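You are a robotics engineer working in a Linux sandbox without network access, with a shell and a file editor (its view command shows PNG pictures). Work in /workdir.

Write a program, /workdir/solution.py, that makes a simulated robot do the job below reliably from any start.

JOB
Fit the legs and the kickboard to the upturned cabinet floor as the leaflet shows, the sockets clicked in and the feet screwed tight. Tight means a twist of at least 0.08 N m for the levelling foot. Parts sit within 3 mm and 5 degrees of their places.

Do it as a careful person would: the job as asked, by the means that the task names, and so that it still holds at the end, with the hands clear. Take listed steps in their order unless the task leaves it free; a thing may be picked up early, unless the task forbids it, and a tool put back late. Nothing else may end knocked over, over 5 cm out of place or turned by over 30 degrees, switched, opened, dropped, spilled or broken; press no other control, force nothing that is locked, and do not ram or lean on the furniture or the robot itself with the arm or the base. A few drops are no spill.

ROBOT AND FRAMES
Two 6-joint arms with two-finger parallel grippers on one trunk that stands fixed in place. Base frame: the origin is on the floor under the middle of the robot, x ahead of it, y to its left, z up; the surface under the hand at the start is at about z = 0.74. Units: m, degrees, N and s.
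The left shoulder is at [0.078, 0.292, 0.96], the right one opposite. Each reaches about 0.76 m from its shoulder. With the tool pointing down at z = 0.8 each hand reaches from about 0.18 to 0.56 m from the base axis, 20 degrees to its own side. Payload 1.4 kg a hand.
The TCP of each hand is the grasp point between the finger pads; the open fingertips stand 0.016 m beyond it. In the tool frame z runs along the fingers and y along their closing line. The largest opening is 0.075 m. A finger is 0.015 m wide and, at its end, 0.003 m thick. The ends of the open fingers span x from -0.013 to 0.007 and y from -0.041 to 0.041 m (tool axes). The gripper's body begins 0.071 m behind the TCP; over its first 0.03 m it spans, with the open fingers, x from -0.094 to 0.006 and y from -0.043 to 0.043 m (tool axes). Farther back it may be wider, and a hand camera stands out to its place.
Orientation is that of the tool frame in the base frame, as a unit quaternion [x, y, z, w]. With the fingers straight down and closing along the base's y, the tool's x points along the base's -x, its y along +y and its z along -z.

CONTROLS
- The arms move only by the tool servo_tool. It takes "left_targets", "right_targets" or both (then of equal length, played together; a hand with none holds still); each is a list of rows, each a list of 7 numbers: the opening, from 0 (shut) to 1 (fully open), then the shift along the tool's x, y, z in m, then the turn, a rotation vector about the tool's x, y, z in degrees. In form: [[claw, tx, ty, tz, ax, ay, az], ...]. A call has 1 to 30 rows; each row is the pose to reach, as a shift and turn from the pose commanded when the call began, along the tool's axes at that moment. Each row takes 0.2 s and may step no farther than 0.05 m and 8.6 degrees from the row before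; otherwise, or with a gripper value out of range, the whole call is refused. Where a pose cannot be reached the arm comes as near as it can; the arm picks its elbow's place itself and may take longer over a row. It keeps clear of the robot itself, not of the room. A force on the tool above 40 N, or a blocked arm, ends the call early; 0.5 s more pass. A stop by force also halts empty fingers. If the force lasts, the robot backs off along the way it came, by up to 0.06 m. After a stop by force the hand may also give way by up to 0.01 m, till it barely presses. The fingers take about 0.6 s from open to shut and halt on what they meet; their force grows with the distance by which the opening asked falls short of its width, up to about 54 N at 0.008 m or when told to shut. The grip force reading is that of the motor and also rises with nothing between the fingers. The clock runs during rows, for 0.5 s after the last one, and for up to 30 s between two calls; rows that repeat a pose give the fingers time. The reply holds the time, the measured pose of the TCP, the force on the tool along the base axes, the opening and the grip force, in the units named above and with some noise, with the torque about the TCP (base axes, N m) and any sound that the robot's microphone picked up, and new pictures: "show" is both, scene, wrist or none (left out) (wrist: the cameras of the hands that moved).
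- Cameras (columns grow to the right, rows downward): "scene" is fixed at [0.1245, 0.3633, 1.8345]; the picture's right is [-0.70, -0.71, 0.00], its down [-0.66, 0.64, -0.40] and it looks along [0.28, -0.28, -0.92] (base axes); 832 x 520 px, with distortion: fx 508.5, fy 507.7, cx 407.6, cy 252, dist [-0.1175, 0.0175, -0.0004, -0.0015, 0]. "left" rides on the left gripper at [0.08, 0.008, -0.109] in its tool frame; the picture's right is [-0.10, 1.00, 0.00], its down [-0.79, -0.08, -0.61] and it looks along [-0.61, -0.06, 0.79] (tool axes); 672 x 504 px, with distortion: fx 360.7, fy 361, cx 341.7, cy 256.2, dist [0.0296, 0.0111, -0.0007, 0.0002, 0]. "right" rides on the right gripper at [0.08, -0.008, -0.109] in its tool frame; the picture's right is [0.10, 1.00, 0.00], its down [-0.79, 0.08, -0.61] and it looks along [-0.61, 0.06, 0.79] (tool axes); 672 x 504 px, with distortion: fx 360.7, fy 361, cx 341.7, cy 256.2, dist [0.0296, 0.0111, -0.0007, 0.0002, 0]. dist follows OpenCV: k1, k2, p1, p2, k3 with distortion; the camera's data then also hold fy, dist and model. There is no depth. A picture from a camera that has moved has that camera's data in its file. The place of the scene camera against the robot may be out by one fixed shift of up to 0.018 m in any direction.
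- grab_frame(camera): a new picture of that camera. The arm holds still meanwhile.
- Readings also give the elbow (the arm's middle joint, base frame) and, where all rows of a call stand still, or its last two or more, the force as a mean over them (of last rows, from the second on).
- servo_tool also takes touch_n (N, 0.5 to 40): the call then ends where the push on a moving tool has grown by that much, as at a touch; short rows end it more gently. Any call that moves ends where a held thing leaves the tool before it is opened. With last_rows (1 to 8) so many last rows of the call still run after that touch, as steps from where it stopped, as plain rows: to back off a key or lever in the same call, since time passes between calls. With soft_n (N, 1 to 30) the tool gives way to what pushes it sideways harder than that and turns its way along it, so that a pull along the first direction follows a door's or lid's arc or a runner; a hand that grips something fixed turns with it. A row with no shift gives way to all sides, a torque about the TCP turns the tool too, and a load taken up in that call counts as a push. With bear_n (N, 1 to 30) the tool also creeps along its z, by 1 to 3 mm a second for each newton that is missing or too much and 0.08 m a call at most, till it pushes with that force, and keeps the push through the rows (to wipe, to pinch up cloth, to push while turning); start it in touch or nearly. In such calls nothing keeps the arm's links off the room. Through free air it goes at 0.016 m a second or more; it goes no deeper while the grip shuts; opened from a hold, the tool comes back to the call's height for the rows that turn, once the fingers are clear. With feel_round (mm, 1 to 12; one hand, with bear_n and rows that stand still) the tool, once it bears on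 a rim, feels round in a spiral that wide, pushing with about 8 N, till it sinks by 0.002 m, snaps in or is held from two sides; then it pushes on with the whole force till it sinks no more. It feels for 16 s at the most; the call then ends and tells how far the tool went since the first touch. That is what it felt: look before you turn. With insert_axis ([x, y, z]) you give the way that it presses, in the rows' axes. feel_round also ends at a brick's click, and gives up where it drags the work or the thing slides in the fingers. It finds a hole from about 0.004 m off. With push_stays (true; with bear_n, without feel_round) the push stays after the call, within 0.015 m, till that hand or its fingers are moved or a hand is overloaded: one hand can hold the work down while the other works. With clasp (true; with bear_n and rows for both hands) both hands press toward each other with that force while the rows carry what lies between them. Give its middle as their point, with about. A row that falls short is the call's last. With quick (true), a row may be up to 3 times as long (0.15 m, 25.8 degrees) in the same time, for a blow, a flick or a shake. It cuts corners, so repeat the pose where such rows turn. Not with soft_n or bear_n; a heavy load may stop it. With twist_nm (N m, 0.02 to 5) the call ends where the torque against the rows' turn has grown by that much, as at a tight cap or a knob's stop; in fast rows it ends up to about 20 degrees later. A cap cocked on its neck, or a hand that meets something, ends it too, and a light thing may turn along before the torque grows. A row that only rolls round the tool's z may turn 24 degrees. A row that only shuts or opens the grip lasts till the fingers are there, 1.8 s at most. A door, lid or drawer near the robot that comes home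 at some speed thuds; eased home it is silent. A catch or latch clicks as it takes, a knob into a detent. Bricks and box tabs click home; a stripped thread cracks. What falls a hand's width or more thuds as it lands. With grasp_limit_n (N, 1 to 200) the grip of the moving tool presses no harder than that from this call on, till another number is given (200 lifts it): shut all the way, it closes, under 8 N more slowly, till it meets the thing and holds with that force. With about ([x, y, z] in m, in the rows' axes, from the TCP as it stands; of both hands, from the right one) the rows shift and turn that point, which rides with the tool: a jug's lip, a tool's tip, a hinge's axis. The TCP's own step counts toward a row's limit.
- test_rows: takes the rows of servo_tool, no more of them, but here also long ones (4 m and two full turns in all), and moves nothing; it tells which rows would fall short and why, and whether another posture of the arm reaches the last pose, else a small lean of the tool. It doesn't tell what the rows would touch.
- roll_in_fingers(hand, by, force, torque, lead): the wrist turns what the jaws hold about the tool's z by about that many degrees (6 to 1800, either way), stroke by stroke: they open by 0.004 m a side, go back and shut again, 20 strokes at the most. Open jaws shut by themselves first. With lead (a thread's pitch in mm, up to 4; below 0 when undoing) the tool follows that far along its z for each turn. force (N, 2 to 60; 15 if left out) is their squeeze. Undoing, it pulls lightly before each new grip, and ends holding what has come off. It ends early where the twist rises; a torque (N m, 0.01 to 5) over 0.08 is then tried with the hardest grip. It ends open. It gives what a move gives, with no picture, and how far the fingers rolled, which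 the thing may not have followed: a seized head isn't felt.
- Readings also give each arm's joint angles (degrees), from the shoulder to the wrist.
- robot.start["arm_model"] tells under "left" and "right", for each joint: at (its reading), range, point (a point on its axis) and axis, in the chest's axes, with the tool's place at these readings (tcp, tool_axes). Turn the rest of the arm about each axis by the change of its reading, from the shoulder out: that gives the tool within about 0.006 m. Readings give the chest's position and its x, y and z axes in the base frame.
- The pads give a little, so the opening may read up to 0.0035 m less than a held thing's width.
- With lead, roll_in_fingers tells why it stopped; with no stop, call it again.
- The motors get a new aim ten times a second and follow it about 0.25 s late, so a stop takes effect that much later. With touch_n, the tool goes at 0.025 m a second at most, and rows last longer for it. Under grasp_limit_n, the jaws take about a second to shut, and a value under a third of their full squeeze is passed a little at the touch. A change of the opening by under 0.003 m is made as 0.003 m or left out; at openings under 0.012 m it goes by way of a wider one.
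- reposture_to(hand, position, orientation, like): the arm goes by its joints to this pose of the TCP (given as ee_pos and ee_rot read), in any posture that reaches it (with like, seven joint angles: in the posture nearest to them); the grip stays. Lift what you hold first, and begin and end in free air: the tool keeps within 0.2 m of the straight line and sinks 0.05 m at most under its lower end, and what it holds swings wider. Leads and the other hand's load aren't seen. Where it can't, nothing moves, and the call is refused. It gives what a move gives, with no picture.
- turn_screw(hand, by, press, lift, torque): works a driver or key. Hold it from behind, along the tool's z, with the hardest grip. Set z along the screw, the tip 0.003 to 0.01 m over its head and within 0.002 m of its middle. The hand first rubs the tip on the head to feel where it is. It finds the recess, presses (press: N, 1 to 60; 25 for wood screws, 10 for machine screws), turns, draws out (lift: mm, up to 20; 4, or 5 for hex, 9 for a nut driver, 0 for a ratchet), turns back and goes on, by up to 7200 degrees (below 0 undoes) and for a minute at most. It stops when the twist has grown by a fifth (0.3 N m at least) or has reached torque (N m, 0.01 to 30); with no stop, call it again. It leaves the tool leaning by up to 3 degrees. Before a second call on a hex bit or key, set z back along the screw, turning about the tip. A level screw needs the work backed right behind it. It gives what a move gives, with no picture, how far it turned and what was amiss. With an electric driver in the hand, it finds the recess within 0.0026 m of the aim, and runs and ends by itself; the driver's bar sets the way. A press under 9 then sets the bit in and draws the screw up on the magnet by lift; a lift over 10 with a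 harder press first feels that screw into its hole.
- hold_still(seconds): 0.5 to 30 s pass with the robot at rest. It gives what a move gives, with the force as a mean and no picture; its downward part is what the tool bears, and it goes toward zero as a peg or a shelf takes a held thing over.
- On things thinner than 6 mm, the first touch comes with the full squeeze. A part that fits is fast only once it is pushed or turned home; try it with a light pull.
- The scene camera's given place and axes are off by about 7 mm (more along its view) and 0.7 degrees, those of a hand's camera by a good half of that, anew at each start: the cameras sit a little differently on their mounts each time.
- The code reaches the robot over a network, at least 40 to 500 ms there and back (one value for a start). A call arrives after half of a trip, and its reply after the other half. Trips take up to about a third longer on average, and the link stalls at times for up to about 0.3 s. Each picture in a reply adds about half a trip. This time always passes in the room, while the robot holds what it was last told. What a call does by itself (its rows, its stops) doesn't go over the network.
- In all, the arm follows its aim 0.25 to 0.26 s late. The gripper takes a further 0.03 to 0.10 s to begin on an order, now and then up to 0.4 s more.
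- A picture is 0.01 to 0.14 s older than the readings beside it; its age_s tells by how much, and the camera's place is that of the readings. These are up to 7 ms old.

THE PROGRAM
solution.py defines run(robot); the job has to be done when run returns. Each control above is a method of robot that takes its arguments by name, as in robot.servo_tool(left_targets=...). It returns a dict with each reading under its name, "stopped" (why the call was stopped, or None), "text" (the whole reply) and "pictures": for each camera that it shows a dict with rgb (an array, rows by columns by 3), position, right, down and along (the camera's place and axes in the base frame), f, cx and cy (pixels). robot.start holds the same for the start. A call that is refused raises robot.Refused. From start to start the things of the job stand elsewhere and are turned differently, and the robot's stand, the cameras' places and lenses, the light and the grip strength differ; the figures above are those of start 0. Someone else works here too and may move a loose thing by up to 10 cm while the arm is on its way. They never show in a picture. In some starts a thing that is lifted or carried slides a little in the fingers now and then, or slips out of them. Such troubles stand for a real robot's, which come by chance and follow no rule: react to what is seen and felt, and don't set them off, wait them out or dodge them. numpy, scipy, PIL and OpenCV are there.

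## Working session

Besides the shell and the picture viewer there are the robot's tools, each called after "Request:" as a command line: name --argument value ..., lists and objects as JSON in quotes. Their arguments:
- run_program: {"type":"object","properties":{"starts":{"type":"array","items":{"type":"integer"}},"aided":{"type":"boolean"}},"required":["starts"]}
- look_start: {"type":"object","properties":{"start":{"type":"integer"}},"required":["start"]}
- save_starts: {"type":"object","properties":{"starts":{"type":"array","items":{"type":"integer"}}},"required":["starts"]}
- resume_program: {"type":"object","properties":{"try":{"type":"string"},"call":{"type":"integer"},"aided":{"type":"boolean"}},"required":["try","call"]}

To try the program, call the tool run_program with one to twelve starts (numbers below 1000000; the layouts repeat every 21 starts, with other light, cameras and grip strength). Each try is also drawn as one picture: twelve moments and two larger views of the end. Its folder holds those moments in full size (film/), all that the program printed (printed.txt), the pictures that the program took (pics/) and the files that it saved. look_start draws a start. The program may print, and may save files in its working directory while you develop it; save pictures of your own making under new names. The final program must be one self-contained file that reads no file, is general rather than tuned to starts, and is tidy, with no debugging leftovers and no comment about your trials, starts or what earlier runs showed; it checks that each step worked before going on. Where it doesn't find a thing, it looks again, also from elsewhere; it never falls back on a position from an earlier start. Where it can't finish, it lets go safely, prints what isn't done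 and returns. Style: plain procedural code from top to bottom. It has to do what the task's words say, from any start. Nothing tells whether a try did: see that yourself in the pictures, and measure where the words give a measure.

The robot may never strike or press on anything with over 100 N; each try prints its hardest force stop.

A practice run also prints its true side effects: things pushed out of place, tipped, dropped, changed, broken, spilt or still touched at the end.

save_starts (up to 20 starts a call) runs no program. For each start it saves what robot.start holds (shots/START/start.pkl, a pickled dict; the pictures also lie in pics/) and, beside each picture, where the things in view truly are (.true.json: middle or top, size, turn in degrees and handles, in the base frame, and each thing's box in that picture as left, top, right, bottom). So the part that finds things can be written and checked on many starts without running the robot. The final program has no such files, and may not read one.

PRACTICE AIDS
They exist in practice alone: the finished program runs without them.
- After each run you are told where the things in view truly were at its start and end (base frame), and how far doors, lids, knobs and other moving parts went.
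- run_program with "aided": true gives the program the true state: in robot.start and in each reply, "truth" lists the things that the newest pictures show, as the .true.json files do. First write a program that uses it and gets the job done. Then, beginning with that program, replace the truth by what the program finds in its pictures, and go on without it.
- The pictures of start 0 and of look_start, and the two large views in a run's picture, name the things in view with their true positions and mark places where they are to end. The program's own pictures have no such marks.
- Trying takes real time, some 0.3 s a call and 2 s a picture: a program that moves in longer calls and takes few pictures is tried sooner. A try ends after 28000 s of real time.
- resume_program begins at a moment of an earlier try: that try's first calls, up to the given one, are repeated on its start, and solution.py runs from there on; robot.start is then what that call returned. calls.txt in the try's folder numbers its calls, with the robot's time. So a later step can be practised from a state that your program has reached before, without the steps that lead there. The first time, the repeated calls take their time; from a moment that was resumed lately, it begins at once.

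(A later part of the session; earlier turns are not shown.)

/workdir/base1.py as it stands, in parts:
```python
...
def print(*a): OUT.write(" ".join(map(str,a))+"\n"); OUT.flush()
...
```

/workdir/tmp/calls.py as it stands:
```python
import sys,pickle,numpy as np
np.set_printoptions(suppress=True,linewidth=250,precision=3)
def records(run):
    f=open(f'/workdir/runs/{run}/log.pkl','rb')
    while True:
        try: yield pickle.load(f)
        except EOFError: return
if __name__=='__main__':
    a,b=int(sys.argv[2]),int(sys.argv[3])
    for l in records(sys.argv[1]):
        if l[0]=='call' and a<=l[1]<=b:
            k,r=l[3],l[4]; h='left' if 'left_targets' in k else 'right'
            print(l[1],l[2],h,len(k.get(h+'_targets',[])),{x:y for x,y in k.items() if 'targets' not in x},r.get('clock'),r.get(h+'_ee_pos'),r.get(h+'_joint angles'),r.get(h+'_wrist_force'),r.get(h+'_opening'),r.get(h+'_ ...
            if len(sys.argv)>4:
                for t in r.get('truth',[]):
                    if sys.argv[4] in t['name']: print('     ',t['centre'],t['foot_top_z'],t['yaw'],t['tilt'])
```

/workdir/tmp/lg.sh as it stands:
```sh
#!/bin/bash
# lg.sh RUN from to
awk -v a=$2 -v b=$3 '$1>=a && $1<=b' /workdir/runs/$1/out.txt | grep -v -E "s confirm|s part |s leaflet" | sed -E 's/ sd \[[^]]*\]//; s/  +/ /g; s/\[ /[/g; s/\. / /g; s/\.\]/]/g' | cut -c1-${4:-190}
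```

```bash
cd /workdir; cd tmp; export OMP_NUM_THREADS=1 OPENBLAS_NUM_THREADS=1; cat q4.py; python3 kn.py '040_*' | cut -c1-220 | head -40
```

```text
import sys,glob,numpy as np
from calls import records
for d in sorted(glob.glob('/workdir/runs/03[234]_start*'),key=lambda s:int(s.split('start')[1])):
    run=d.split('/')[-1]; mt=0; mz=0; lz=0; last=None; heard=set(); lt=0
    for l in records(run):
        if l[0]!='call' or 'truth' not in l[4]: continue
        tr=l[4]['truth']
        if l[4].get('heard'): heard|=set(l[4]['heard'].split(', '))
        s=[t for t in tr if t['name']=='leg socket']; g=[t for t in tr if t['name']=='cabinet leg']
        if len(s)==4: last=s
        if len(g)==4 and all(t['foot_top_z'][0]>.755 for t in g) and any(t['name']=='levelling foot' and t['centre'][2]>.85 for t in tr):
            mt=max([mt]+[t['tilt'] for t in s]); lz=max([lz]+[t['centre'][2] for t in g]); lt=max([lt]+[t['tilt'] for t in g])
    if last: print(run,'sock tilt',mt,'leg z',lz,'leg tilt',lt,'end',[t['foot_top_z'][0] for t in last],heard)
040_start42 58:sock(450,465)65mm/t0>0 
040_start43 270:clip(264,-141)72mm/t0>0 
040_start44 647:board(611,130)6mm/t2>10 693:board(617,124)4mm/t10>6 694:board(613,124)5mm/t6>0 
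040_start45 139:sock(396,334)77mm/t0>0 673:leg(356,194)8mm/t1>9 677:leg(354,188)3mm/t8>3 778:clip(492,-36)2mm/t0>8 780:clip(493,-36)2mm/t8>0 
040_start49 41:clip(453,-193)131mm/t0>0 320:leg(392,-46)3mm/t4>0 690:clip(519,189)2mm/t0>9,clip(526,-41)1mm/t0>6+1 1095:clip(519,189)230mm/t9>6 1112:clip(526,-41)230mm/t6>9 1142:clip(519,189)230mm/t9>6 
040_start51 595:foot(519,1)5mm/t71>71 
040_start54 481:leg(303,151)4mm/t5>0 538:leg(303,146)4mm/t5>0 544:leg(303,146)4mm/t6>0 550:leg(303,146)4mm/t6>0 556:leg(302,145)5mm/t6>0 562:leg(302,145)4mm/t6>0 568:leg(302,145)4mm/t6>0 577:leg(302,146)3mm/t6>0 
040_start60 58:sock(493,399)66mm/t0>0 59:sock(517,461)29mm/t0>0 
040_start62 
```

```bash
cd /workdir/tmp; export OMP_NUM_THREADS=1 OPENBLAS_NUM_THREADS=1; cat > q9.py <<'E'
import sys,numpy as np
from calls import records
run=sys.argv[1]; xy=np.array([float(sys.argv[2]),float(sys.argv[3])]); prev=None; out=[]
for l in records(run):
    if l[0]!='call' or 'truth' not in l[4]: continue
    s=[t for t in l[4]['truth'] if t['name']=='leg socket' and np.linalg.norm(np.array(t['centre'][:2])-xy)<.01]
    cur=(s[0]['centre'][2],s[0]['foot_top_z'][0],s[0]['tilt']) if s else None
    if (cur and cur!=prev) or l[4].get('heard'): out.append('%d:%s%s'%(l[1],' '.join(map(str,cur)) if cur else '',' '+l[4]['heard'] if l[4].get('heard') else ''))
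    prev=cur or prev
print(' | '.join(out))
E
python3 q9.py 040_start42 .375 .162 | cut -c1-1500; python3 q9.py 040_start45 .355 .194 | cut -c1-1500;  python3 q9.py 040_start54 .304 .149 | cut -c1-1000
```

```text
90:0.804 0.784 1 | 91:0.797 0.777 2 | 92:0.78 0.76 1 | 93:0.78 0.759 3 | 94:0.779 0.76 1 | 95:0.776 0.756 2 | 98:0.796 0.776 2 | 99:0.782 0.762 1 | 100:0.776 0.755 2 | 101:0.776 0.756 2 | 103:0.794 0.773 2 | 104:0.781 0.761 1 | 105:0.781 0.76 4 | 106:0.781 0.761 2 | 107:0.781 0.76 4 | 108:0.78 0.761 1 | 109:0.775 0.755 2 | 110:0.772 0.753 1 | 111:0.77 0.751 1 | 112:0.766 0.747 1 snap | 131:0.766 0.747 1 snap | 161:0.766 0.747 1 snap | 183:0.766 0.747 1 snap | 205:0.766 0.747 0 | 465:0.766 0.746 0
107: snap | 134: snap | 180: snap | 191:0.801 0.781 1 | 192:0.794 0.774 2 | 193:0.779 0.759 1 | 194:0.774 0.754 2 | 195:0.772 0.752 1 | 196:0.77 0.751 1 | 197:0.765 0.746 1 snap | 673:0.767 0.746 3
77: snap | 99: snap | 111:0.795 0.775 1 | 112:0.781 0.762 0 | 113:0.781 0.761 3 | 114:0.781 0.762 1 | 115:0.774 0.754 2 | 116:0.772 0.752 1 | 117:0.77 0.751 0 | 118:0.766 0.747 0 | 119:0.765 0.746 0 snap | 144:0.765 0.746 0 snap
```

```bash
cd /workdir/tmp; export OMP_NUM_THREADS=1 OPENBLAS_NUM_THREADS=1; bash lg.sh 040_start45 660 682 170 | grep -v "fit floor\|resync" | head -40
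```

```text
661 1772s turned l tcp [350.7 196 893.6] err [0.2 1.2 -1.6 0.1 -0 0.7] lag [0.6 -1.4 0.8 -1.2 -1.2 -1.1] F [5.4 -1.6 1.4] T [0.04, 0.05, 0.1] o 52.8 15.7
664 1781s fit m foot 0.93 141 d [-0.5 0 0.4 -0.5 0.9 -4.3] at [350 192.6 830.8] 32.5 1.0
664 1781s foot height 4.5
664 1781s truth foot [0.356, 0.194, 0.86] [0.828, 0.893] yaw 122 tilt 1
665 1783s shut l tcp [350.8 190.5 892.9] lag [-0.2 -0.8 0.2 -0.6 0.4 0.4] F [3.5 -1 -0.2] T [-0.02, 0.09, -0.03] o 53.2 12.9
667 1791s turned l tcp [350.2 196.8 891.6] err [-0.6 2.2 -1.9 0.1 0.4 1.7] lag [0.9 -1.6 1.1 -1.7 -0.9 -1.9] F [6.2 -1.1 1.4] T [-0.01, 0.15, 0.23] o 53 12.7
670 1800s fit m foot 0.96 145 d [0 0.1 -0 -0.4 1 -2.2] at [350 192.7 829.1] 30.3 1.1
670 1800s foot height 2.75
670 1800s truth foot [0.356, 0.194, 0.858] [0.826, 0.891] yaw -30 tilt 1
671 1802s shut l tcp [350.1 191.2 891.7] lag [-0.2 -0.8 0.1 -0.6 0.4 0.3] F [3.6 -1.4 0.3] T [-0.03, 0.08, 0.01] o 53.4 11
673 1806s ! servo_tool {'stopped': 'stopped in row 13 (left hand): the held thing left the tool; the commanded pose is now the measured one', 'stopped in row 13 (left han
673 1812s turned l tcp [350.9 212.8 897.8] err [0.6 18.2 5.7 4.2 -1 2.5] lag [0 0 0 0 0 0] F [0.2 1.4 0.7] T [-0.14, -0.04, 0.01] o 17.5 1.1
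675 1815s twist l tcp [353.5 216.3 900.5] err [0 0.4 0.7 -0.1 -0.2 0.5] lag [0.5 -1.2 0.7 -1.2 -0.5 -1 ] F [6.1 -1.2 1.7] T [0.07, 0.11, 0.1] o 0 41.2
679 1825s fit m foot 0.91 130 d [-1.3 -4.9 3 2.3 1 -0.1] at [348.8 187.9 830.4] 30.2 2.5
679 1825s foot height 4.06
679 1825s truth foot [0.355, 0.188, 0.859] [0.825, 0.894] yaw -30 tilt 3
680 1827s shut l tcp [349.5 184.8 889.3] lag [-0.2 -0.8 0.2 -0.5 0.7 0.4] F [1.7 -0.1 0.1] T [0.11, 0.07, -0.02] o 53.4 13.1
682 1831s ! servo_tool {'stopped': 'stopped in row 12 (left hand): the torque grew by the amount asked; the commanded pose is now the measured one', 'stopped in row 12 (l
682 1835s turned l tcp [349.4 190.7 888.9] err [-0.9 -4 -1.5 -1.6 -0.2 20.5] lag [0 0 0 0 0 0] F [-0.5 0.3 -0.9] T [0.03, 0.0, -0.03] o 53.2 12.2
```

```bash
cd /workdir; ls; wc -l src/*; cat src/p70_fitting.py
```

```text
an1.py
an10.py
an11.py
an12.py
an13.py
an14.py
an2.py
an3.py
an4.py
an5.py
an6.py
an7.py
an8.py
an9.py
base0.py
base1.py
build.py
det.py
dev.py
exp1.py
exp2.py
exp3.py
exp4.py
exp5.py
exp6.py
exp7.py
exp8.py
exp9.py
fake.py
fg1.py
fitpic.py
hooks.py
kin.py
lib_dev.py
pic.py
pics
replay.py
runs
sh1.py
shapefit.py
sheet.py
shots
solution.py
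src
src_ctx6
start0
t_floor.py
tmp
   110 src/p00_head.py
   137 src/p10_shapes.py
   226 src/p20_vision.py
   107 src/p30_arm.py
   260 src/p40_moving.py
   253 src/p45_clearance.py
   235 src/p50_calibration.py
   354 src/p55_survey.py
   300 src/p60_planning.py
   296 src/p65_handling.py
   273 src/p70_fitting.py
   119 src/p80_board.py
   109 src/p90_run.py
  2779 total
# ---------------------------------------------------------------- fitting the small parts

THREAD = 0.012
PITCH = 0.004
# Per part: the heights over home and the pushes by which it goes down, once it has entered.
WAYS_DOWN = {"socket": [(-0.0005, force) for force in (8, 16, 22, 28, 33)],
             "leg": [(0.002, 0), (-0.001, 4)],
             "clip": [(0.055, 0), (0.04, 0), (0.022, 0), (0.005, 0), (-0.001, 4)],
             "foot": [(THREAD + 0.008, 0), (THREAD + 0.002, 0), (THREAD - 0.002, 0)]}


def fitted(kind, seat):
    return next((t for t in things_of(kind) if t.get("seat") == seat), None)


def floor_near(view, seat, others):
    """The floor's pose as a view has it, weighted toward one seat."""
    things = floor_things(WORLD["floor"]["pose"])
    things.insert(0, things.pop(seat + 1))
    things += [t for t in obstacles() if "seat" in t and t["kind"] in ("socket", "leg")]
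    others = drawn(WORLD["floor"], *things) + others
    slack = np.r_[0.006, 0.006, 0.002, 0.005, 0.005, 0.02]
    fit = fit_edges([view], things, others, slack, (10, 5, 3, 2))
    if fit["share"] < 0.85:
        fit = better(fit, *(fit_edges([view], things, others, slack, reaches)
                            for reaches in (NARROW, (18, 10, 5, 3, 2))))
    dbg_fit("floor", [view], things, others, fit)  #D
    if fit["share"] < 0.55 or fit["count"] < 25:
        raise RuntimeError("the cabinet floor isn't where it was")
    move_floor(standing(fit["pose"], FLOOR_TOP) @ frame(place=-SEATS[seat]))
    return fit["pose"] @ frame(place=-SEATS[seat])


def sight_home(view, seat, target):
    """The held part's fitted pose as a view has it; target gives it in the floor's frame."""
    held = ARMS[view["hand"]]["held"]
    held["thing"]["pose"] = view["tool"] @ held["grip"]
    return floor_near(view, seat, [held["thing"]]) @ target


def best_target(hand, seat):
    """The held part's fitted pose in the floor's frame, turned as suits the grip."""
    held = ARMS[hand]["held"]
    kind = held["thing"]["kind"]
    costs = seat_costs(hand, held["thing"], seat, inverse(held["grip"])[None], 1.0)[:, 0]
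    if not np.isfinite(costs.min()):
        raise RuntimeError("the %s can't be fitted as it is held" % kind)
    return home_of(kind, seat, turns_of(kind)[costs.argmin()])


def line_up(hand, seat):
    """Measure the held part beside its seat and bring it over that. Returns its target."""
    rim = FITS[ARMS[hand]["held"]["thing"]["kind"]][1]
    show_part(hand, over(WORLD["floor"]["pose"] @ best_target(hand, seat), rim + 0.018))
    target = best_target(hand, seat)
    waiting = tool_for(hand, over(WORLD["floor"]["pose"] @ target, rim + 0.016))
    if leeway(joints_for(hand, waiting)) > -4 * DEG:
        travel(hand, joints_for(hand, waiting), 0.6)
    return target


def hover(hand, seat, target, home):
    """Bring the held part to just over the rim. Returns its fitted pose and whether it is true.

    The second joint alone lets the part down the last bit, so the part waits on that joint's arc.
    """
    kind = ARMS[hand]["held"]["thing"]["kind"]
    rim = over(home, FITS[kind][1])
    drop = jacobian(hand, joints_for(hand, tool_for(hand, rim)), rim[:3, 3])[:3, 1]
    drop /= -drop[2]
    reply = run_in(hand, joints_for(hand, tool_for(hand, shifted(rim, -0.005 * drop))), show="wrist")
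    for trims in range(5):
        view = hand_view(hand, reply)
        if kind == "socket":
            measure_grip(view, False)
        home = sight_home(view, seat, target)
        place = part_now(hand)[:3, 3]
        miss = place - over(home, FITS[kind][1])[:3, 3]
        height, miss = miss[2], miss + miss[2] * drop
        dbg("hover", kind, trims, height / MM, (miss / MM).round(1))  #D
        if height < 0.013 and np.linalg.norm(miss) < FITS[kind][2]:
            return home, True
        if trims == 4 or not 0.0005 < height < 0.013 or np.linalg.norm(miss) > 0.008:
            return home, False
        reply = trim(hand, place, miss, show="wrist")


def let_down(hand, rim):
    """Lower the held part to just under a rim, by the second joint alone."""
    goal = posture(hand)
    goal[1] -= (height_over(hand, rim) + 0.002) / jacobian(hand, goal, rim[:3, 3])[2, 1]
    for more in (0.2, 0.7, 1.2):
        follow(hand, np.linspace(posture(hand), goal + (0, more * DEG, 0, 0, 0, 0), 5)[1:])
        dbg_part("dropped", hand, rim)  #D
        if height_over(hand, rim) < 0.0005:
            return


def enter(hand, seat, target):
    """Let the held part down on its seat until it sinks in. Returns its fitted pose, if it does."""
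    kind = ARMS[hand]["held"]["thing"]["kind"]
    rim, depth = FITS[kind][1], 0.005 if kind == "socket" else 0.008
    home = WORLD["floor"]["pose"] @ target
    for attempt in range(4):
        home, true = hover(hand, seat, target, home)
        if not true:
            continue
        let_down(hand, over(home, rim))
        height = min(rim - depth, height_over(hand, home) - 0.001)
        view = hand_view(hand, lower(hand, home, height, 0, show="wrist"))
        home = sight_home(view, seat, target)
        miss = apply(inverse(over(home, rim)), part_now(hand)[:3, 3])
        dbg_part("landed %d" % attempt, hand, over(home, rim))  #D
        allowed = (0.01 if miss[2] < -0.007 else 0.003 if miss[2] < -0.4 * depth
                   else 0.0008 * (kind == "socket"))
        if np.hypot(*miss[:2]) < allowed:
            return home
    return None


def push_home(hand, seat, target, home):
    """Take a part that has entered all the way down. Tells whether it got there."""
    kind = ARMS[hand]["held"]["thing"]["kind"]
    WORLD["sounds"] = ""
    for height, force in WAYS_DOWN[kind]:
        lower(hand, home, height, force)
        if kind == "socket" and "snap" in WORLD["sounds"]:
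            return True
        if height_over(hand, home) > height + 0.012:
            return False
    for _ in range(3):
        view = hand_view(hand, relax(hand, show="wrist"))
        measure_grip(view, False)
        home = sight_home(view, seat, target)
        miss = step_between(over(home, THREAD * (kind == "foot")), part_now(hand))
        dbg("pushed", kind, mmd(miss))  #D
        square = kind != "clip" or abs(miss[5]) < 2 * DEG
        if square and miss[2] < (0.0012 if kind == "socket" else 0.004):
            return True
        lower(hand, home, *WAYS_DOWN[kind][-1])
    return False


def seated_pose(kind, seat, pose):
    """A part's pose on its seat, if a measured pose in the floor's frame is about that."""
    keyed = kind in ("socket", "leg")
    home = home_of(kind, seat, yaw_of(pose) - keyed * wrap(yaw_of(pose), np.pi / 2))
    miss, thread = pose[:3, 3] - home[:3, 3], THREAD * (kind == "foot")
    dbg("seated?", kind, mmd(step_between(home, pose)), yaw_of(pose) / DEG)  #D
    proud = {"socket": 0.005 if "snap" in WORLD["sounds"] else 0.0025,
             "foot": THREAD + 0.007}.get(kind, 0.005)
    if np.hypot(*miss[:2]) > 0.005 or tilt_of(pose) > 6 * DEG or miss[2] > proud:
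        return None
    if abs(yaw_of(pose)) > {"clip": 4, "board": 1.4}.get(kind, 180) * DEG:
        return None
    return WORLD["floor"]["pose"] @ over(home, np.clip(miss[2], 0, thread))


def on_thread(hand):
    """Whether the hand holds a foot that is in its leg, and would lift the leg with it."""
    starts = apply(WORLD["floor"]["pose"], SEATS + (FITS["foot"][0] + THREAD) * UP)
    return (ARMS[hand]["held"]["thing"]["kind"] == "foot"
            and np.linalg.norm(starts - part_now(hand)[:3, 3], axis=1).min() < 0.009)


def fit_part(hand, seat):
    """Fit the held part, and see that it stays."""
    thing = ARMS[hand]["held"]["thing"]
    kind = thing["kind"]
    for _ in range(4):
        target = line_up(hand, seat)
        home = enter(hand, seat, target)
        if (home is not None and push_home(hand, seat, target, home)) or on_thread(hand):
            break
        rise = FITS[kind][1] + 0.018 - height_over(hand, WORLD["floor"]["pose"] @ target)
        unhindered(hand, glide(hand, raised(hand, max(rise, 0.005)), 0.2))
    else:
        raise RuntimeError("the %s doesn't go into its place" % kind)
    view = let_go(hand)
    target = over(target, THREAD * (kind == "foot"))
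    thing["pose"] = WORLD["floor"]["pose"] @ target
    floor = floor_near(view, seat, [])
    thing["pose"] = floor @ target
    fit = measure(view, thing, spread(3, 3), (10, 5, 3, 2))
    pose = seated_pose(kind, seat, inverse(floor) @ fit["pose"])
    dbg_truth(kind, thing["pose"][:2, 3])  #D
    if fit["share"] < 0.5 or pose is None:
        raise RuntimeError("the %s hasn't stayed in its place" % kind)
    thing.update(seat=seat, pose=pose)


# ---------------------------------------------------------------- screwing the feet in

KNOB = 0.055


def widest_stroke(hand, top, things):
    """Tool turns for the widest clockwise stroke about a foot, with as little pitch as will do."""
    bearing = bearing_of(hand, top)
    best, most = [], 0
    for pitch in np.arange(0, 42, 4) * DEG:
        turns = hand_turn(bearing + np.arange(78, -79, -6) * DEG, pitch)
        costs = strain(hand, frame(turns, top) @ frame(place=-PAD), WIDEST, things, 0.012, most=0.4)
        labels, count = ndimage.label(costs < 0.5)
        for label in range(1, count + 1):
            worth = (1 - costs[labels == label]).sum() * np.exp(-pitch / (45 * DEG))
            if worth > most:
                best, most = turns[labels == label], worth
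    return most, hand, best


def sight_foot(view, foot):
    """Measure how far a foot has yet to go in."""
    seat = foot["seat"]
    fit = measure(view, foot, np.r_[0.003, 0.003, 0.003, 0.02, 0.02, 0.3], (14, 6, 3, 2))
    if fit["share"] < 0.5:
        raise RuntimeError("a foot isn't where it was")
    home = WORLD["floor"]["pose"] @ home_of("foot", seat)
    height = fit["pose"][2, 3] - home[2, 3]
    foot["pose"] = over(standing(fit["pose"], home[2, 3]), np.clip(height, 0, THREAD))
    dbg("foot height", height / MM)  #D
    dbg_truth("foot", home[:2, 3])  #D
    return height


def resists(hand, top):
    """Twist the held foot a little further with the hardest grip. Tells whether it stays behind."""
    set_claw(hand, 0.0, 6, grasp_limit_n=200)
    goal = frame(rot_z(-4 * DEG), top) @ shifted(tool_now(hand), -top)
    follow(hand, joints_for(hand, goal), rest=3)
    short = step_between(goal, tool_now(hand))[5]
    dbg_arm("twist", hand, goal)  #D
    relax(hand)
    return short > 1.5 * DEG


def screw_tight(foot):
    """Turn a foot in by its knob, stroke by stroke, until it is down and tight."""
    top = apply(foot["pose"], KNOB * UP)
    things = obstacles(foot, fitted("leg", foot["seat"]))
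    _, hand, turns = max((widest_stroke(hand, top - THREAD * UP, things) for hand in HANDS),
                         key=lambda stroke: stroke[0])
    if len(turns) < 5:
        raise RuntimeError("no hand has room to turn a foot")
    dbg("STROKE", hand, len(turns), np.arccos(-turns[0][2, 2]) / DEG)  #D
    park(other_hand(hand))
    reached = len(turns) // 2
    above = drawn_up(hand, frame(turns[reached], top) @ frame(place=-PAD), 0.03)
    reply = travel(hand, joints_for(hand, above), claw=1.0, rest=2, show="wrist")
    sight_foot(hand_view(hand, reply), foot)
    unhindered(hand, glide(hand, frame(turns[reached], apply(foot["pose"], KNOB * UP))
                           @ frame(place=-PAD)))
    for _ in range(int(1500 / (6 * len(turns) - 12)) + 4):
        tools = frame(turns, apply(foot["pose"], KNOB * UP)) @ frame(place=-PAD)
        reply = follow(hand, joints_for(hand, tools[reached::-1]), rest=2, show="wrist")
        height = sight_foot(hand_view(hand, unhindered(hand, reply)), foot)
        grasp(hand, "foot", 15)
        sink = np.minimum(PITCH * np.arange(len(turns)) / 60, max(height, 0))
        low = max(tools[0, 2, 3] - tool_now(hand)[2, 3], 0)
        reply = follow(hand, joints_for(hand, over(tools, -sink - low)), rest=2, twist_nm=0.15)
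        dbg_arm("turned", hand, tools[-1])  #D
        reached = int((turns * tool_now(hand)[:3, :3]).sum((1, 2)).argmax())
        foot["pose"] = over(foot["pose"], -sink[reached])
        if height - sink[reached] < (0.005 if reply["stopped"] else 0.002):
            foot["tight"] = resists(hand, apply(foot["pose"], KNOB * UP))
        set_claw(hand, WIDEST)
        if foot.get("tight"):
            unhindered(hand, glide(hand, raised(hand, 0.03)))
            foot["pose"] = WORLD["floor"]["pose"] @ home_of("foot", foot["seat"])
            return
    raise RuntimeError("a foot doesn't get tight")
```

```bash
cd /workdir; cat src/p65_handling.py
```

```text
# ---------------------------------------------------------------- taking parts up and putting them down

NARROW = (5, 4, 3, 2)
SURE = {"socket": 0.82, "leg": 0.82, "clip": 0.72, "foot": 0.72}


def better(*fits):
    return max(fits, key=lambda fit: fit["share"])


def measure(view, thing, slack, reaches=(22, 11, 5, 3, 2)):
    """Fit a thing in a view. A wide search may catch on other edges, so a narrow one competes."""
    fit = fit_turned([view], thing, slack, reaches)
    if fit["share"] < 0.88:
        fit = better(fit, fit_turned([view], thing, slack, NARROW))
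    dbg_fit("m", [view], [thing], surroundings(thing), fit)  #D
    return fit


def standing(pose, height):
    return frame(rot_z(yaw_of(pose)), (*pose[:2, 3], height))


def sight_part(view, thing):
    """Where a view has a part that is at rest; one that hardly shows is taken to be as it was."""
    fit = measure(view, thing, slack_of(thing) * (2, 2, 2, 1, 1, 1))
    if fit["edges"] < 25:
        return thing["pose"]
    if fit["share"] < 0.52:
        raise RuntimeError("a %s isn't where it was" % thing["kind"])
    return fit["pose"]


def holds(hand, kind):
    allowed = {"foot": 0.008, "board": 0.011}.get(kind, 0.005)
    return abs(ARMS[hand]["opening"] + 0.001 - HOLDS[kind][0]) < allowed


def grasp(hand, kind, force):
    relax(hand, claw=0.0, rest=5, grasp_limit_n=force)
    dbg_arm("shut", hand)  #D
    if not holds(hand, kind):
        set_claw(hand, open_width(kind))
        raise RuntimeError("the fingers missed the %s" % kind)


def follow_up(planned, seen, kind):
    """The planned pose of a part, put where it is seen; a round one keeps its turn."""
    if kind in ("clip", "board"):
        return seen
    axis = np.cross(planned[:3, 2], seen[:3, 2])
    return frame(turn_of(axis) @ planned[:3, :3], seen[:3, 3])


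def look_before(hand, thing, tool):
    """Go toward a part and look at it. Returns its pose as the camera has it."""
    kind = thing["kind"]
    if kind == "board":
        top = apply(thing["pose"], box((-0.15, 0.15), [0], [0.115]))
        q = best_lookout(hand, [[thing]], top)
    else:
        q = joints_for(hand, backed_off(tool, 0.05))
        q = q if leeway(q) > -2 * DEG else joints_for(hand, drawn_up(hand, tool, 0.04))
    reply = travel(hand, q, claw=open_width(kind) / WIDEST, rest=2, show="wrist")
    view = hand_view(hand, reply)
    return sight_board(view, thing["pose"], False) if kind == "board" else sight_part(view, thing)


def look_again(hand, reply, thing):
    """The pose of a part between the fingers, if the camera shows it well; else as it was."""
    if thing["kind"] == "board":
        return thing["pose"]
    fit = measure(hand_view(hand, reply), thing, slack_of(thing) / 2, (10, 5, 3, 2))
    if fit["edges"] > 60 and fit["share"] < 0.4:
        raise RuntimeError("a %s isn't where it was" % thing["kind"])
    return fit["pose"] if fit["share"] > 0.75 and fit["count"] > 30 else thing["pose"]


def reach_round(hand, thing, planned, grip):
    """Line the open fingers up just over a part, and bring them down beside it."""
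    kind = thing["kind"]
    tool = follow_up(planned, thing["pose"], kind) @ grip
    balls, backs = hand_balls(0.0), np.arange(0.012, 0.055, 0.004)[:, None]
    gap = distance_to(thing, apply(backed_off(tool, backs), balls[:, :3])) - balls[:, 3]
    back = backs[(gap[:-1].min(1) < 0.003).sum()]
    for allowed in (0.002, 0.003, 0.004):
        reply = run_in(hand, joints_for(hand, backed_off(tool, back)), show="wrist")
        thing["pose"] = look_again(hand, reply, thing)
        tool = follow_up(planned, thing["pose"], kind) @ grip
        dbg_arm("poised %.0f" % (back[0] / MM), hand, backed_off(tool, back))  #D
        miss = (inverse(backed_off(tool, back)) @ tool_now(hand))[:3, 3]
        if np.abs(miss * (0.3, 1, 0.3)).max() < allowed:
            break
    for allowed in (0.003, 0.004, 0.005):
        reply = unhindered(hand, glide(hand, tool, 0.12, rest=2, show="wrist"))
        thing["pose"] = look_again(hand, reply, thing)
        tool = follow_up(planned, thing["pose"], kind) @ grip
        dbg_arm("at grasp", hand, tool)  #D
        if np.linalg.norm((inverse(tool) @ tool_now(hand))[:3, 3] * (1, 0.6, 1)) < allowed:
            break


def pick(plan):
    """Take a part up, looking at it on the way down. Tells whether it was where the plan had it."""
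    hand, thing, grip = plan["hand"], plan["thing"], plan["grip"]
    kind, planned = thing["kind"], thing["pose"]
    costs = taking_costs(hand, thing, grip[None])[:, 0]
    taken = takings(thing)[costs.argmin()]
    askew = skew_of(thing, taken) > 0
    park(other_hand(hand))
    seen = look_before(hand, thing, taken @ grip)
    thing["pose"] = frame(seen[:3, :3], (*seen[:2, 3], planned[2, 3]))
    change = step_between(planned, thing["pose"])
    turned = abs(wrap(change[5], 2 * np.pi / LIMITS[kind][0])) > 12 * DEG
    if np.linalg.norm(change[:3]) > 0.007 or tilt_of(inverse(planned) @ seen) > 7 * DEG or (
            turned and kind != "foot" and not is_fallen(thing)):
        return False
    if kind == "board":
        seen = shifted(taken, change[:3])
        travel(hand, joints_for(hand, backed_off(seen @ grip, 0.04)))
    sighted = dict(thing, pose=seen)
    reach_round(hand, sighted, planned, grip)
    grasp(hand, kind, 25 if askew else HOLDS[kind][4])
    held = inverse(tool_now(hand)) @ sighted["pose"]
    held[1, 3] -= apply(held, apply(grip, PAD))[1]
    ARMS[hand]["held"] = {"thing": thing, "grip": held}
    if askew:
        ease_out(hand)
    lift_clear(hand)
    return True


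def ease_out(hand):
    """Draw a board that is held askew out of its stand; it swings into line as it comes.

    It slips from the fingers if its top is too far back, and jams if that is too far forward.
    """
    start = tool_now(hand)
    goal, inward = start, unit(start[:3, 1] * (1, 1, 0)) * -np.sign(start[0, 1])
    for _ in range(25):
        height = tool_now(hand)[2, 3]
        dbg_arm("ease", hand, goal)  #D
        if height > start[2, 3] + 0.024:
            set_claw(hand, 0.0, 6, grasp_limit_n=HOLDS["board"][4])
            return
        if ARMS[hand]["opening"] > 0.0205:
            goal = shifted(goal, 0.003 * inward)
        elif goal[2, 3] < height + 0.05:
            goal = shifted(goal, 0.006 * UP - 0.002 * inward * np.sign(goal[2, 3] - height - 0.008))
        else:
            break
        unhindered(hand, follow(hand, joints_for(hand, goal)))
    raise RuntimeError("the board sticks in its stand")


def drawn_up(hand, tool, rise):
    """A tool pose drawn up, or back where the arm doesn't reach so far."""
    poses = (shifted(tool, rise * UP), backed_off(tool, rise), shifted(tool, -rise * tool[:3, 2]),
             shifted(tool, rise / 2 * UP))
    return next((pose for pose in poses if leeway(joints_for(hand, pose)) > -3 * DEG), tool)


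def raised(hand, rise):
    return drawn_up(hand, tool_now(hand), rise)


def lift_clear(hand):
    """Raise the held part until it is out of whatever it stood in or on."""
    kind = ARMS[hand]["held"]["thing"]["kind"]
    skin = apply(part_now(hand), SKINS[kind])
    rises = np.arange(0.035, 0.1, 0.005)
    spare = np.min([distance_to(t, skin + rises[:, None, None] * UP).min(1) for t in obstacles()], 0)
    goal = raised(hand, rises[np.argmax(spare > 0.012)])
    unhindered(hand, glide(hand, goal, 0.2))
    dbg_arm("lifted", hand, goal)  #D
    if goal[2, 3] - tool_now(hand)[2, 3] > 0.022:
        raise RuntimeError("the %s doesn't come up" % kind)


def part_now(hand):
    return tool_now(hand) @ ARMS[hand]["held"]["grip"]


def tool_for(hand, part):
    return part @ inverse(ARMS[hand]["held"]["grip"])


def over(pose, height):
    return shifted(pose, np.multiply.outer(height, UP))


def height_over(hand, pose):
    return part_now(hand)[2, 3] - pose[2, 3]


def measure_grip(view, search=True):
    """Find how the part sits in the fingers; it may have slid or swung. Tells if it was found."""
    held = ARMS[view["hand"]]["held"]
    kind, fits = held["thing"]["kind"], []
    slides = np.arange(0, 0.043 if kind == "leg" else 0.015, 0.007)
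    for swing, slide in product((0, 10, -10, 20, -20), slides) if search else [(0, 0)]:
        pose = view["tool"] @ frame(rot_y(swing * DEG)) @ held["grip"]
        thing = {"kind": kind, "pose": shifted(pose, -slide * UP)}
        fits.append(measure(view, thing, np.r_[spread(4, 2.3)[:5], 0.05 if search else 0.02]))
        if fits[-1]["share"] > SURE[kind]:
            break
    fit = better(*fits)
    found = fit["share"] > SURE[kind] - 0.2 * search
    if found:
        held["grip"] = inverse(view["tool"]) @ fit["pose"]
    return found


def showing_place(hand, part):
    """A posture near to that pose of the held part, where its outline shows best."""
    held = ARMS[hand]["held"]
    shifts = np.vstack([prism(circle(0.06, 10), 0, 0.015), prism(circle(0.03, 5), 0.02, 0.05)])
    postures = joints_for(hand, tool_for(hand, shifted(part, shifts)))
    scores = np.minimum(room(hand, postures) - 0.012, np.minimum(leeway(postures) + 2 * DEG, 0))
    merits = (1 - 4 * shifts[:, 2]) * np.clip(postures[:, 2] / STRAIGHT, 0, 1) ** 3
    for k in np.nonzero(scores == 0)[0]:
        view = view_from(hand, postures[k])
        thing = {"kind": held["thing"]["kind"], "pose": view["tool"] @ held["grip"]}
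        channels = visible_edges(view, [thing], drawn(), 10)[2]
        scores[k] = (1 / (channels ** 2).sum(1)).sum() * merits[k]
    return postures[scores.argmax()]


def show_part(hand, near):
    """Measure the held part near a pose."""
    kind = ARMS[hand]["held"]["thing"]["kind"]
    view = hand_view(hand, travel(hand, showing_place(hand, near), rest=2, show="wrist"))
    if not holds(hand, kind) or not measure_grip(view):
        raise RuntimeError("the %s isn't in the fingers as it was" % kind)


def lower(hand, pose, height, force, side=0.0, step=0.002, **options):
    """Take the held part down to a height over a pose, with a push of that force."""
    kind, start = ARMS[hand]["held"]["thing"]["kind"], height_over(hand, pose)
    heights = np.linspace(start, height, int(abs(start - height) / step) + 3)[1:]
    postures = joints_for(hand, tool_for(hand, over(pose, heights)))
    load = jacobian(hand, postures[-1], pose[:3, 3])[:3].T @ (side - force * UP)
    reply = follow(hand, postures, load=load, rest=2, **options)
    dbg_part("lower %.0f %s" % (height / MM, force), hand, pose)  #D
    if not holds(hand, kind):
        raise RuntimeError("the %s has left the fingers" % kind)
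    return reply


def let_go(hand):
    """Open without strain on the part, and draw the hand up. Returns the view from there."""
    thing = ARMS[hand]["held"]["thing"]
    thing["pose"], ARMS[hand]["held"] = part_now(hand), None
    relax(hand)
    goal = raised(hand, 0.045)
    set_claw(hand, open_width(thing["kind"]))
    dbg_arm("open", hand)  #D
    return hand_view(hand, unhindered(hand, glide(hand, goal, rest=2, show="wrist")))


def best_rest(hand, wanted=None):
    """The wanted pose for putting the held part down, unless another suits the grip far better."""
    held = ARMS[hand]["held"]
    poses = rest_poses(dict(held["thing"], pose=part_now(hand)))
    poses = poses if wanted is None else np.concatenate([wanted[None], poses])
    costs = pick_costs(hand, held["thing"], poses, inverse(held["grip"])[None], 1.0)[:, 0]
    if wanted is not None:
        costs += 0.3 * np.linalg.norm(poses - wanted, axis=(1, 2)) ** 0.5
    if not np.isfinite(costs.min(initial=np.inf)):
        raise RuntimeError("there is no place to put the %s down" % held["thing"]["kind"])
    return poses[costs.argmin()]


def put_down(hand, wanted=None):
    """Set the held part down, to take it anew."""
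    thing = ARMS[hand]["held"]["thing"]
    pose = best_rest(hand, wanted)
    if thing["kind"] == "board":
        show_board(hand, over(pose, 0.05), [])
    else:
        show_part(hand, over(pose, 0.04))
    pose = best_rest(hand, pose)
    travel(hand, joints_for(hand, tool_for(hand, over(pose, 0.025))), 0.6)
    run_in(hand, joints_for(hand, tool_for(hand, over(pose, 0.006))))
    for height in (-0.001, -0.003, -0.005):
        if height > -0.004 or height_over(hand, pose) > 0.001:
            lower(hand, pose, height, 0)
    view = let_go(hand)
    thing["pose"] = frame(pose[:3, :3], (*thing["pose"][:2, 3], pose[2, 3]))
    if thing["kind"] == "board":
        seen = sight_board(hand_view(other_hand(hand)), thing["pose"], False)
    else:
        seen = sight_part(view, thing)
    thing["pose"] = frame(seen[:3, :3], (*seen[:2, 3], pose[2, 3]))
```

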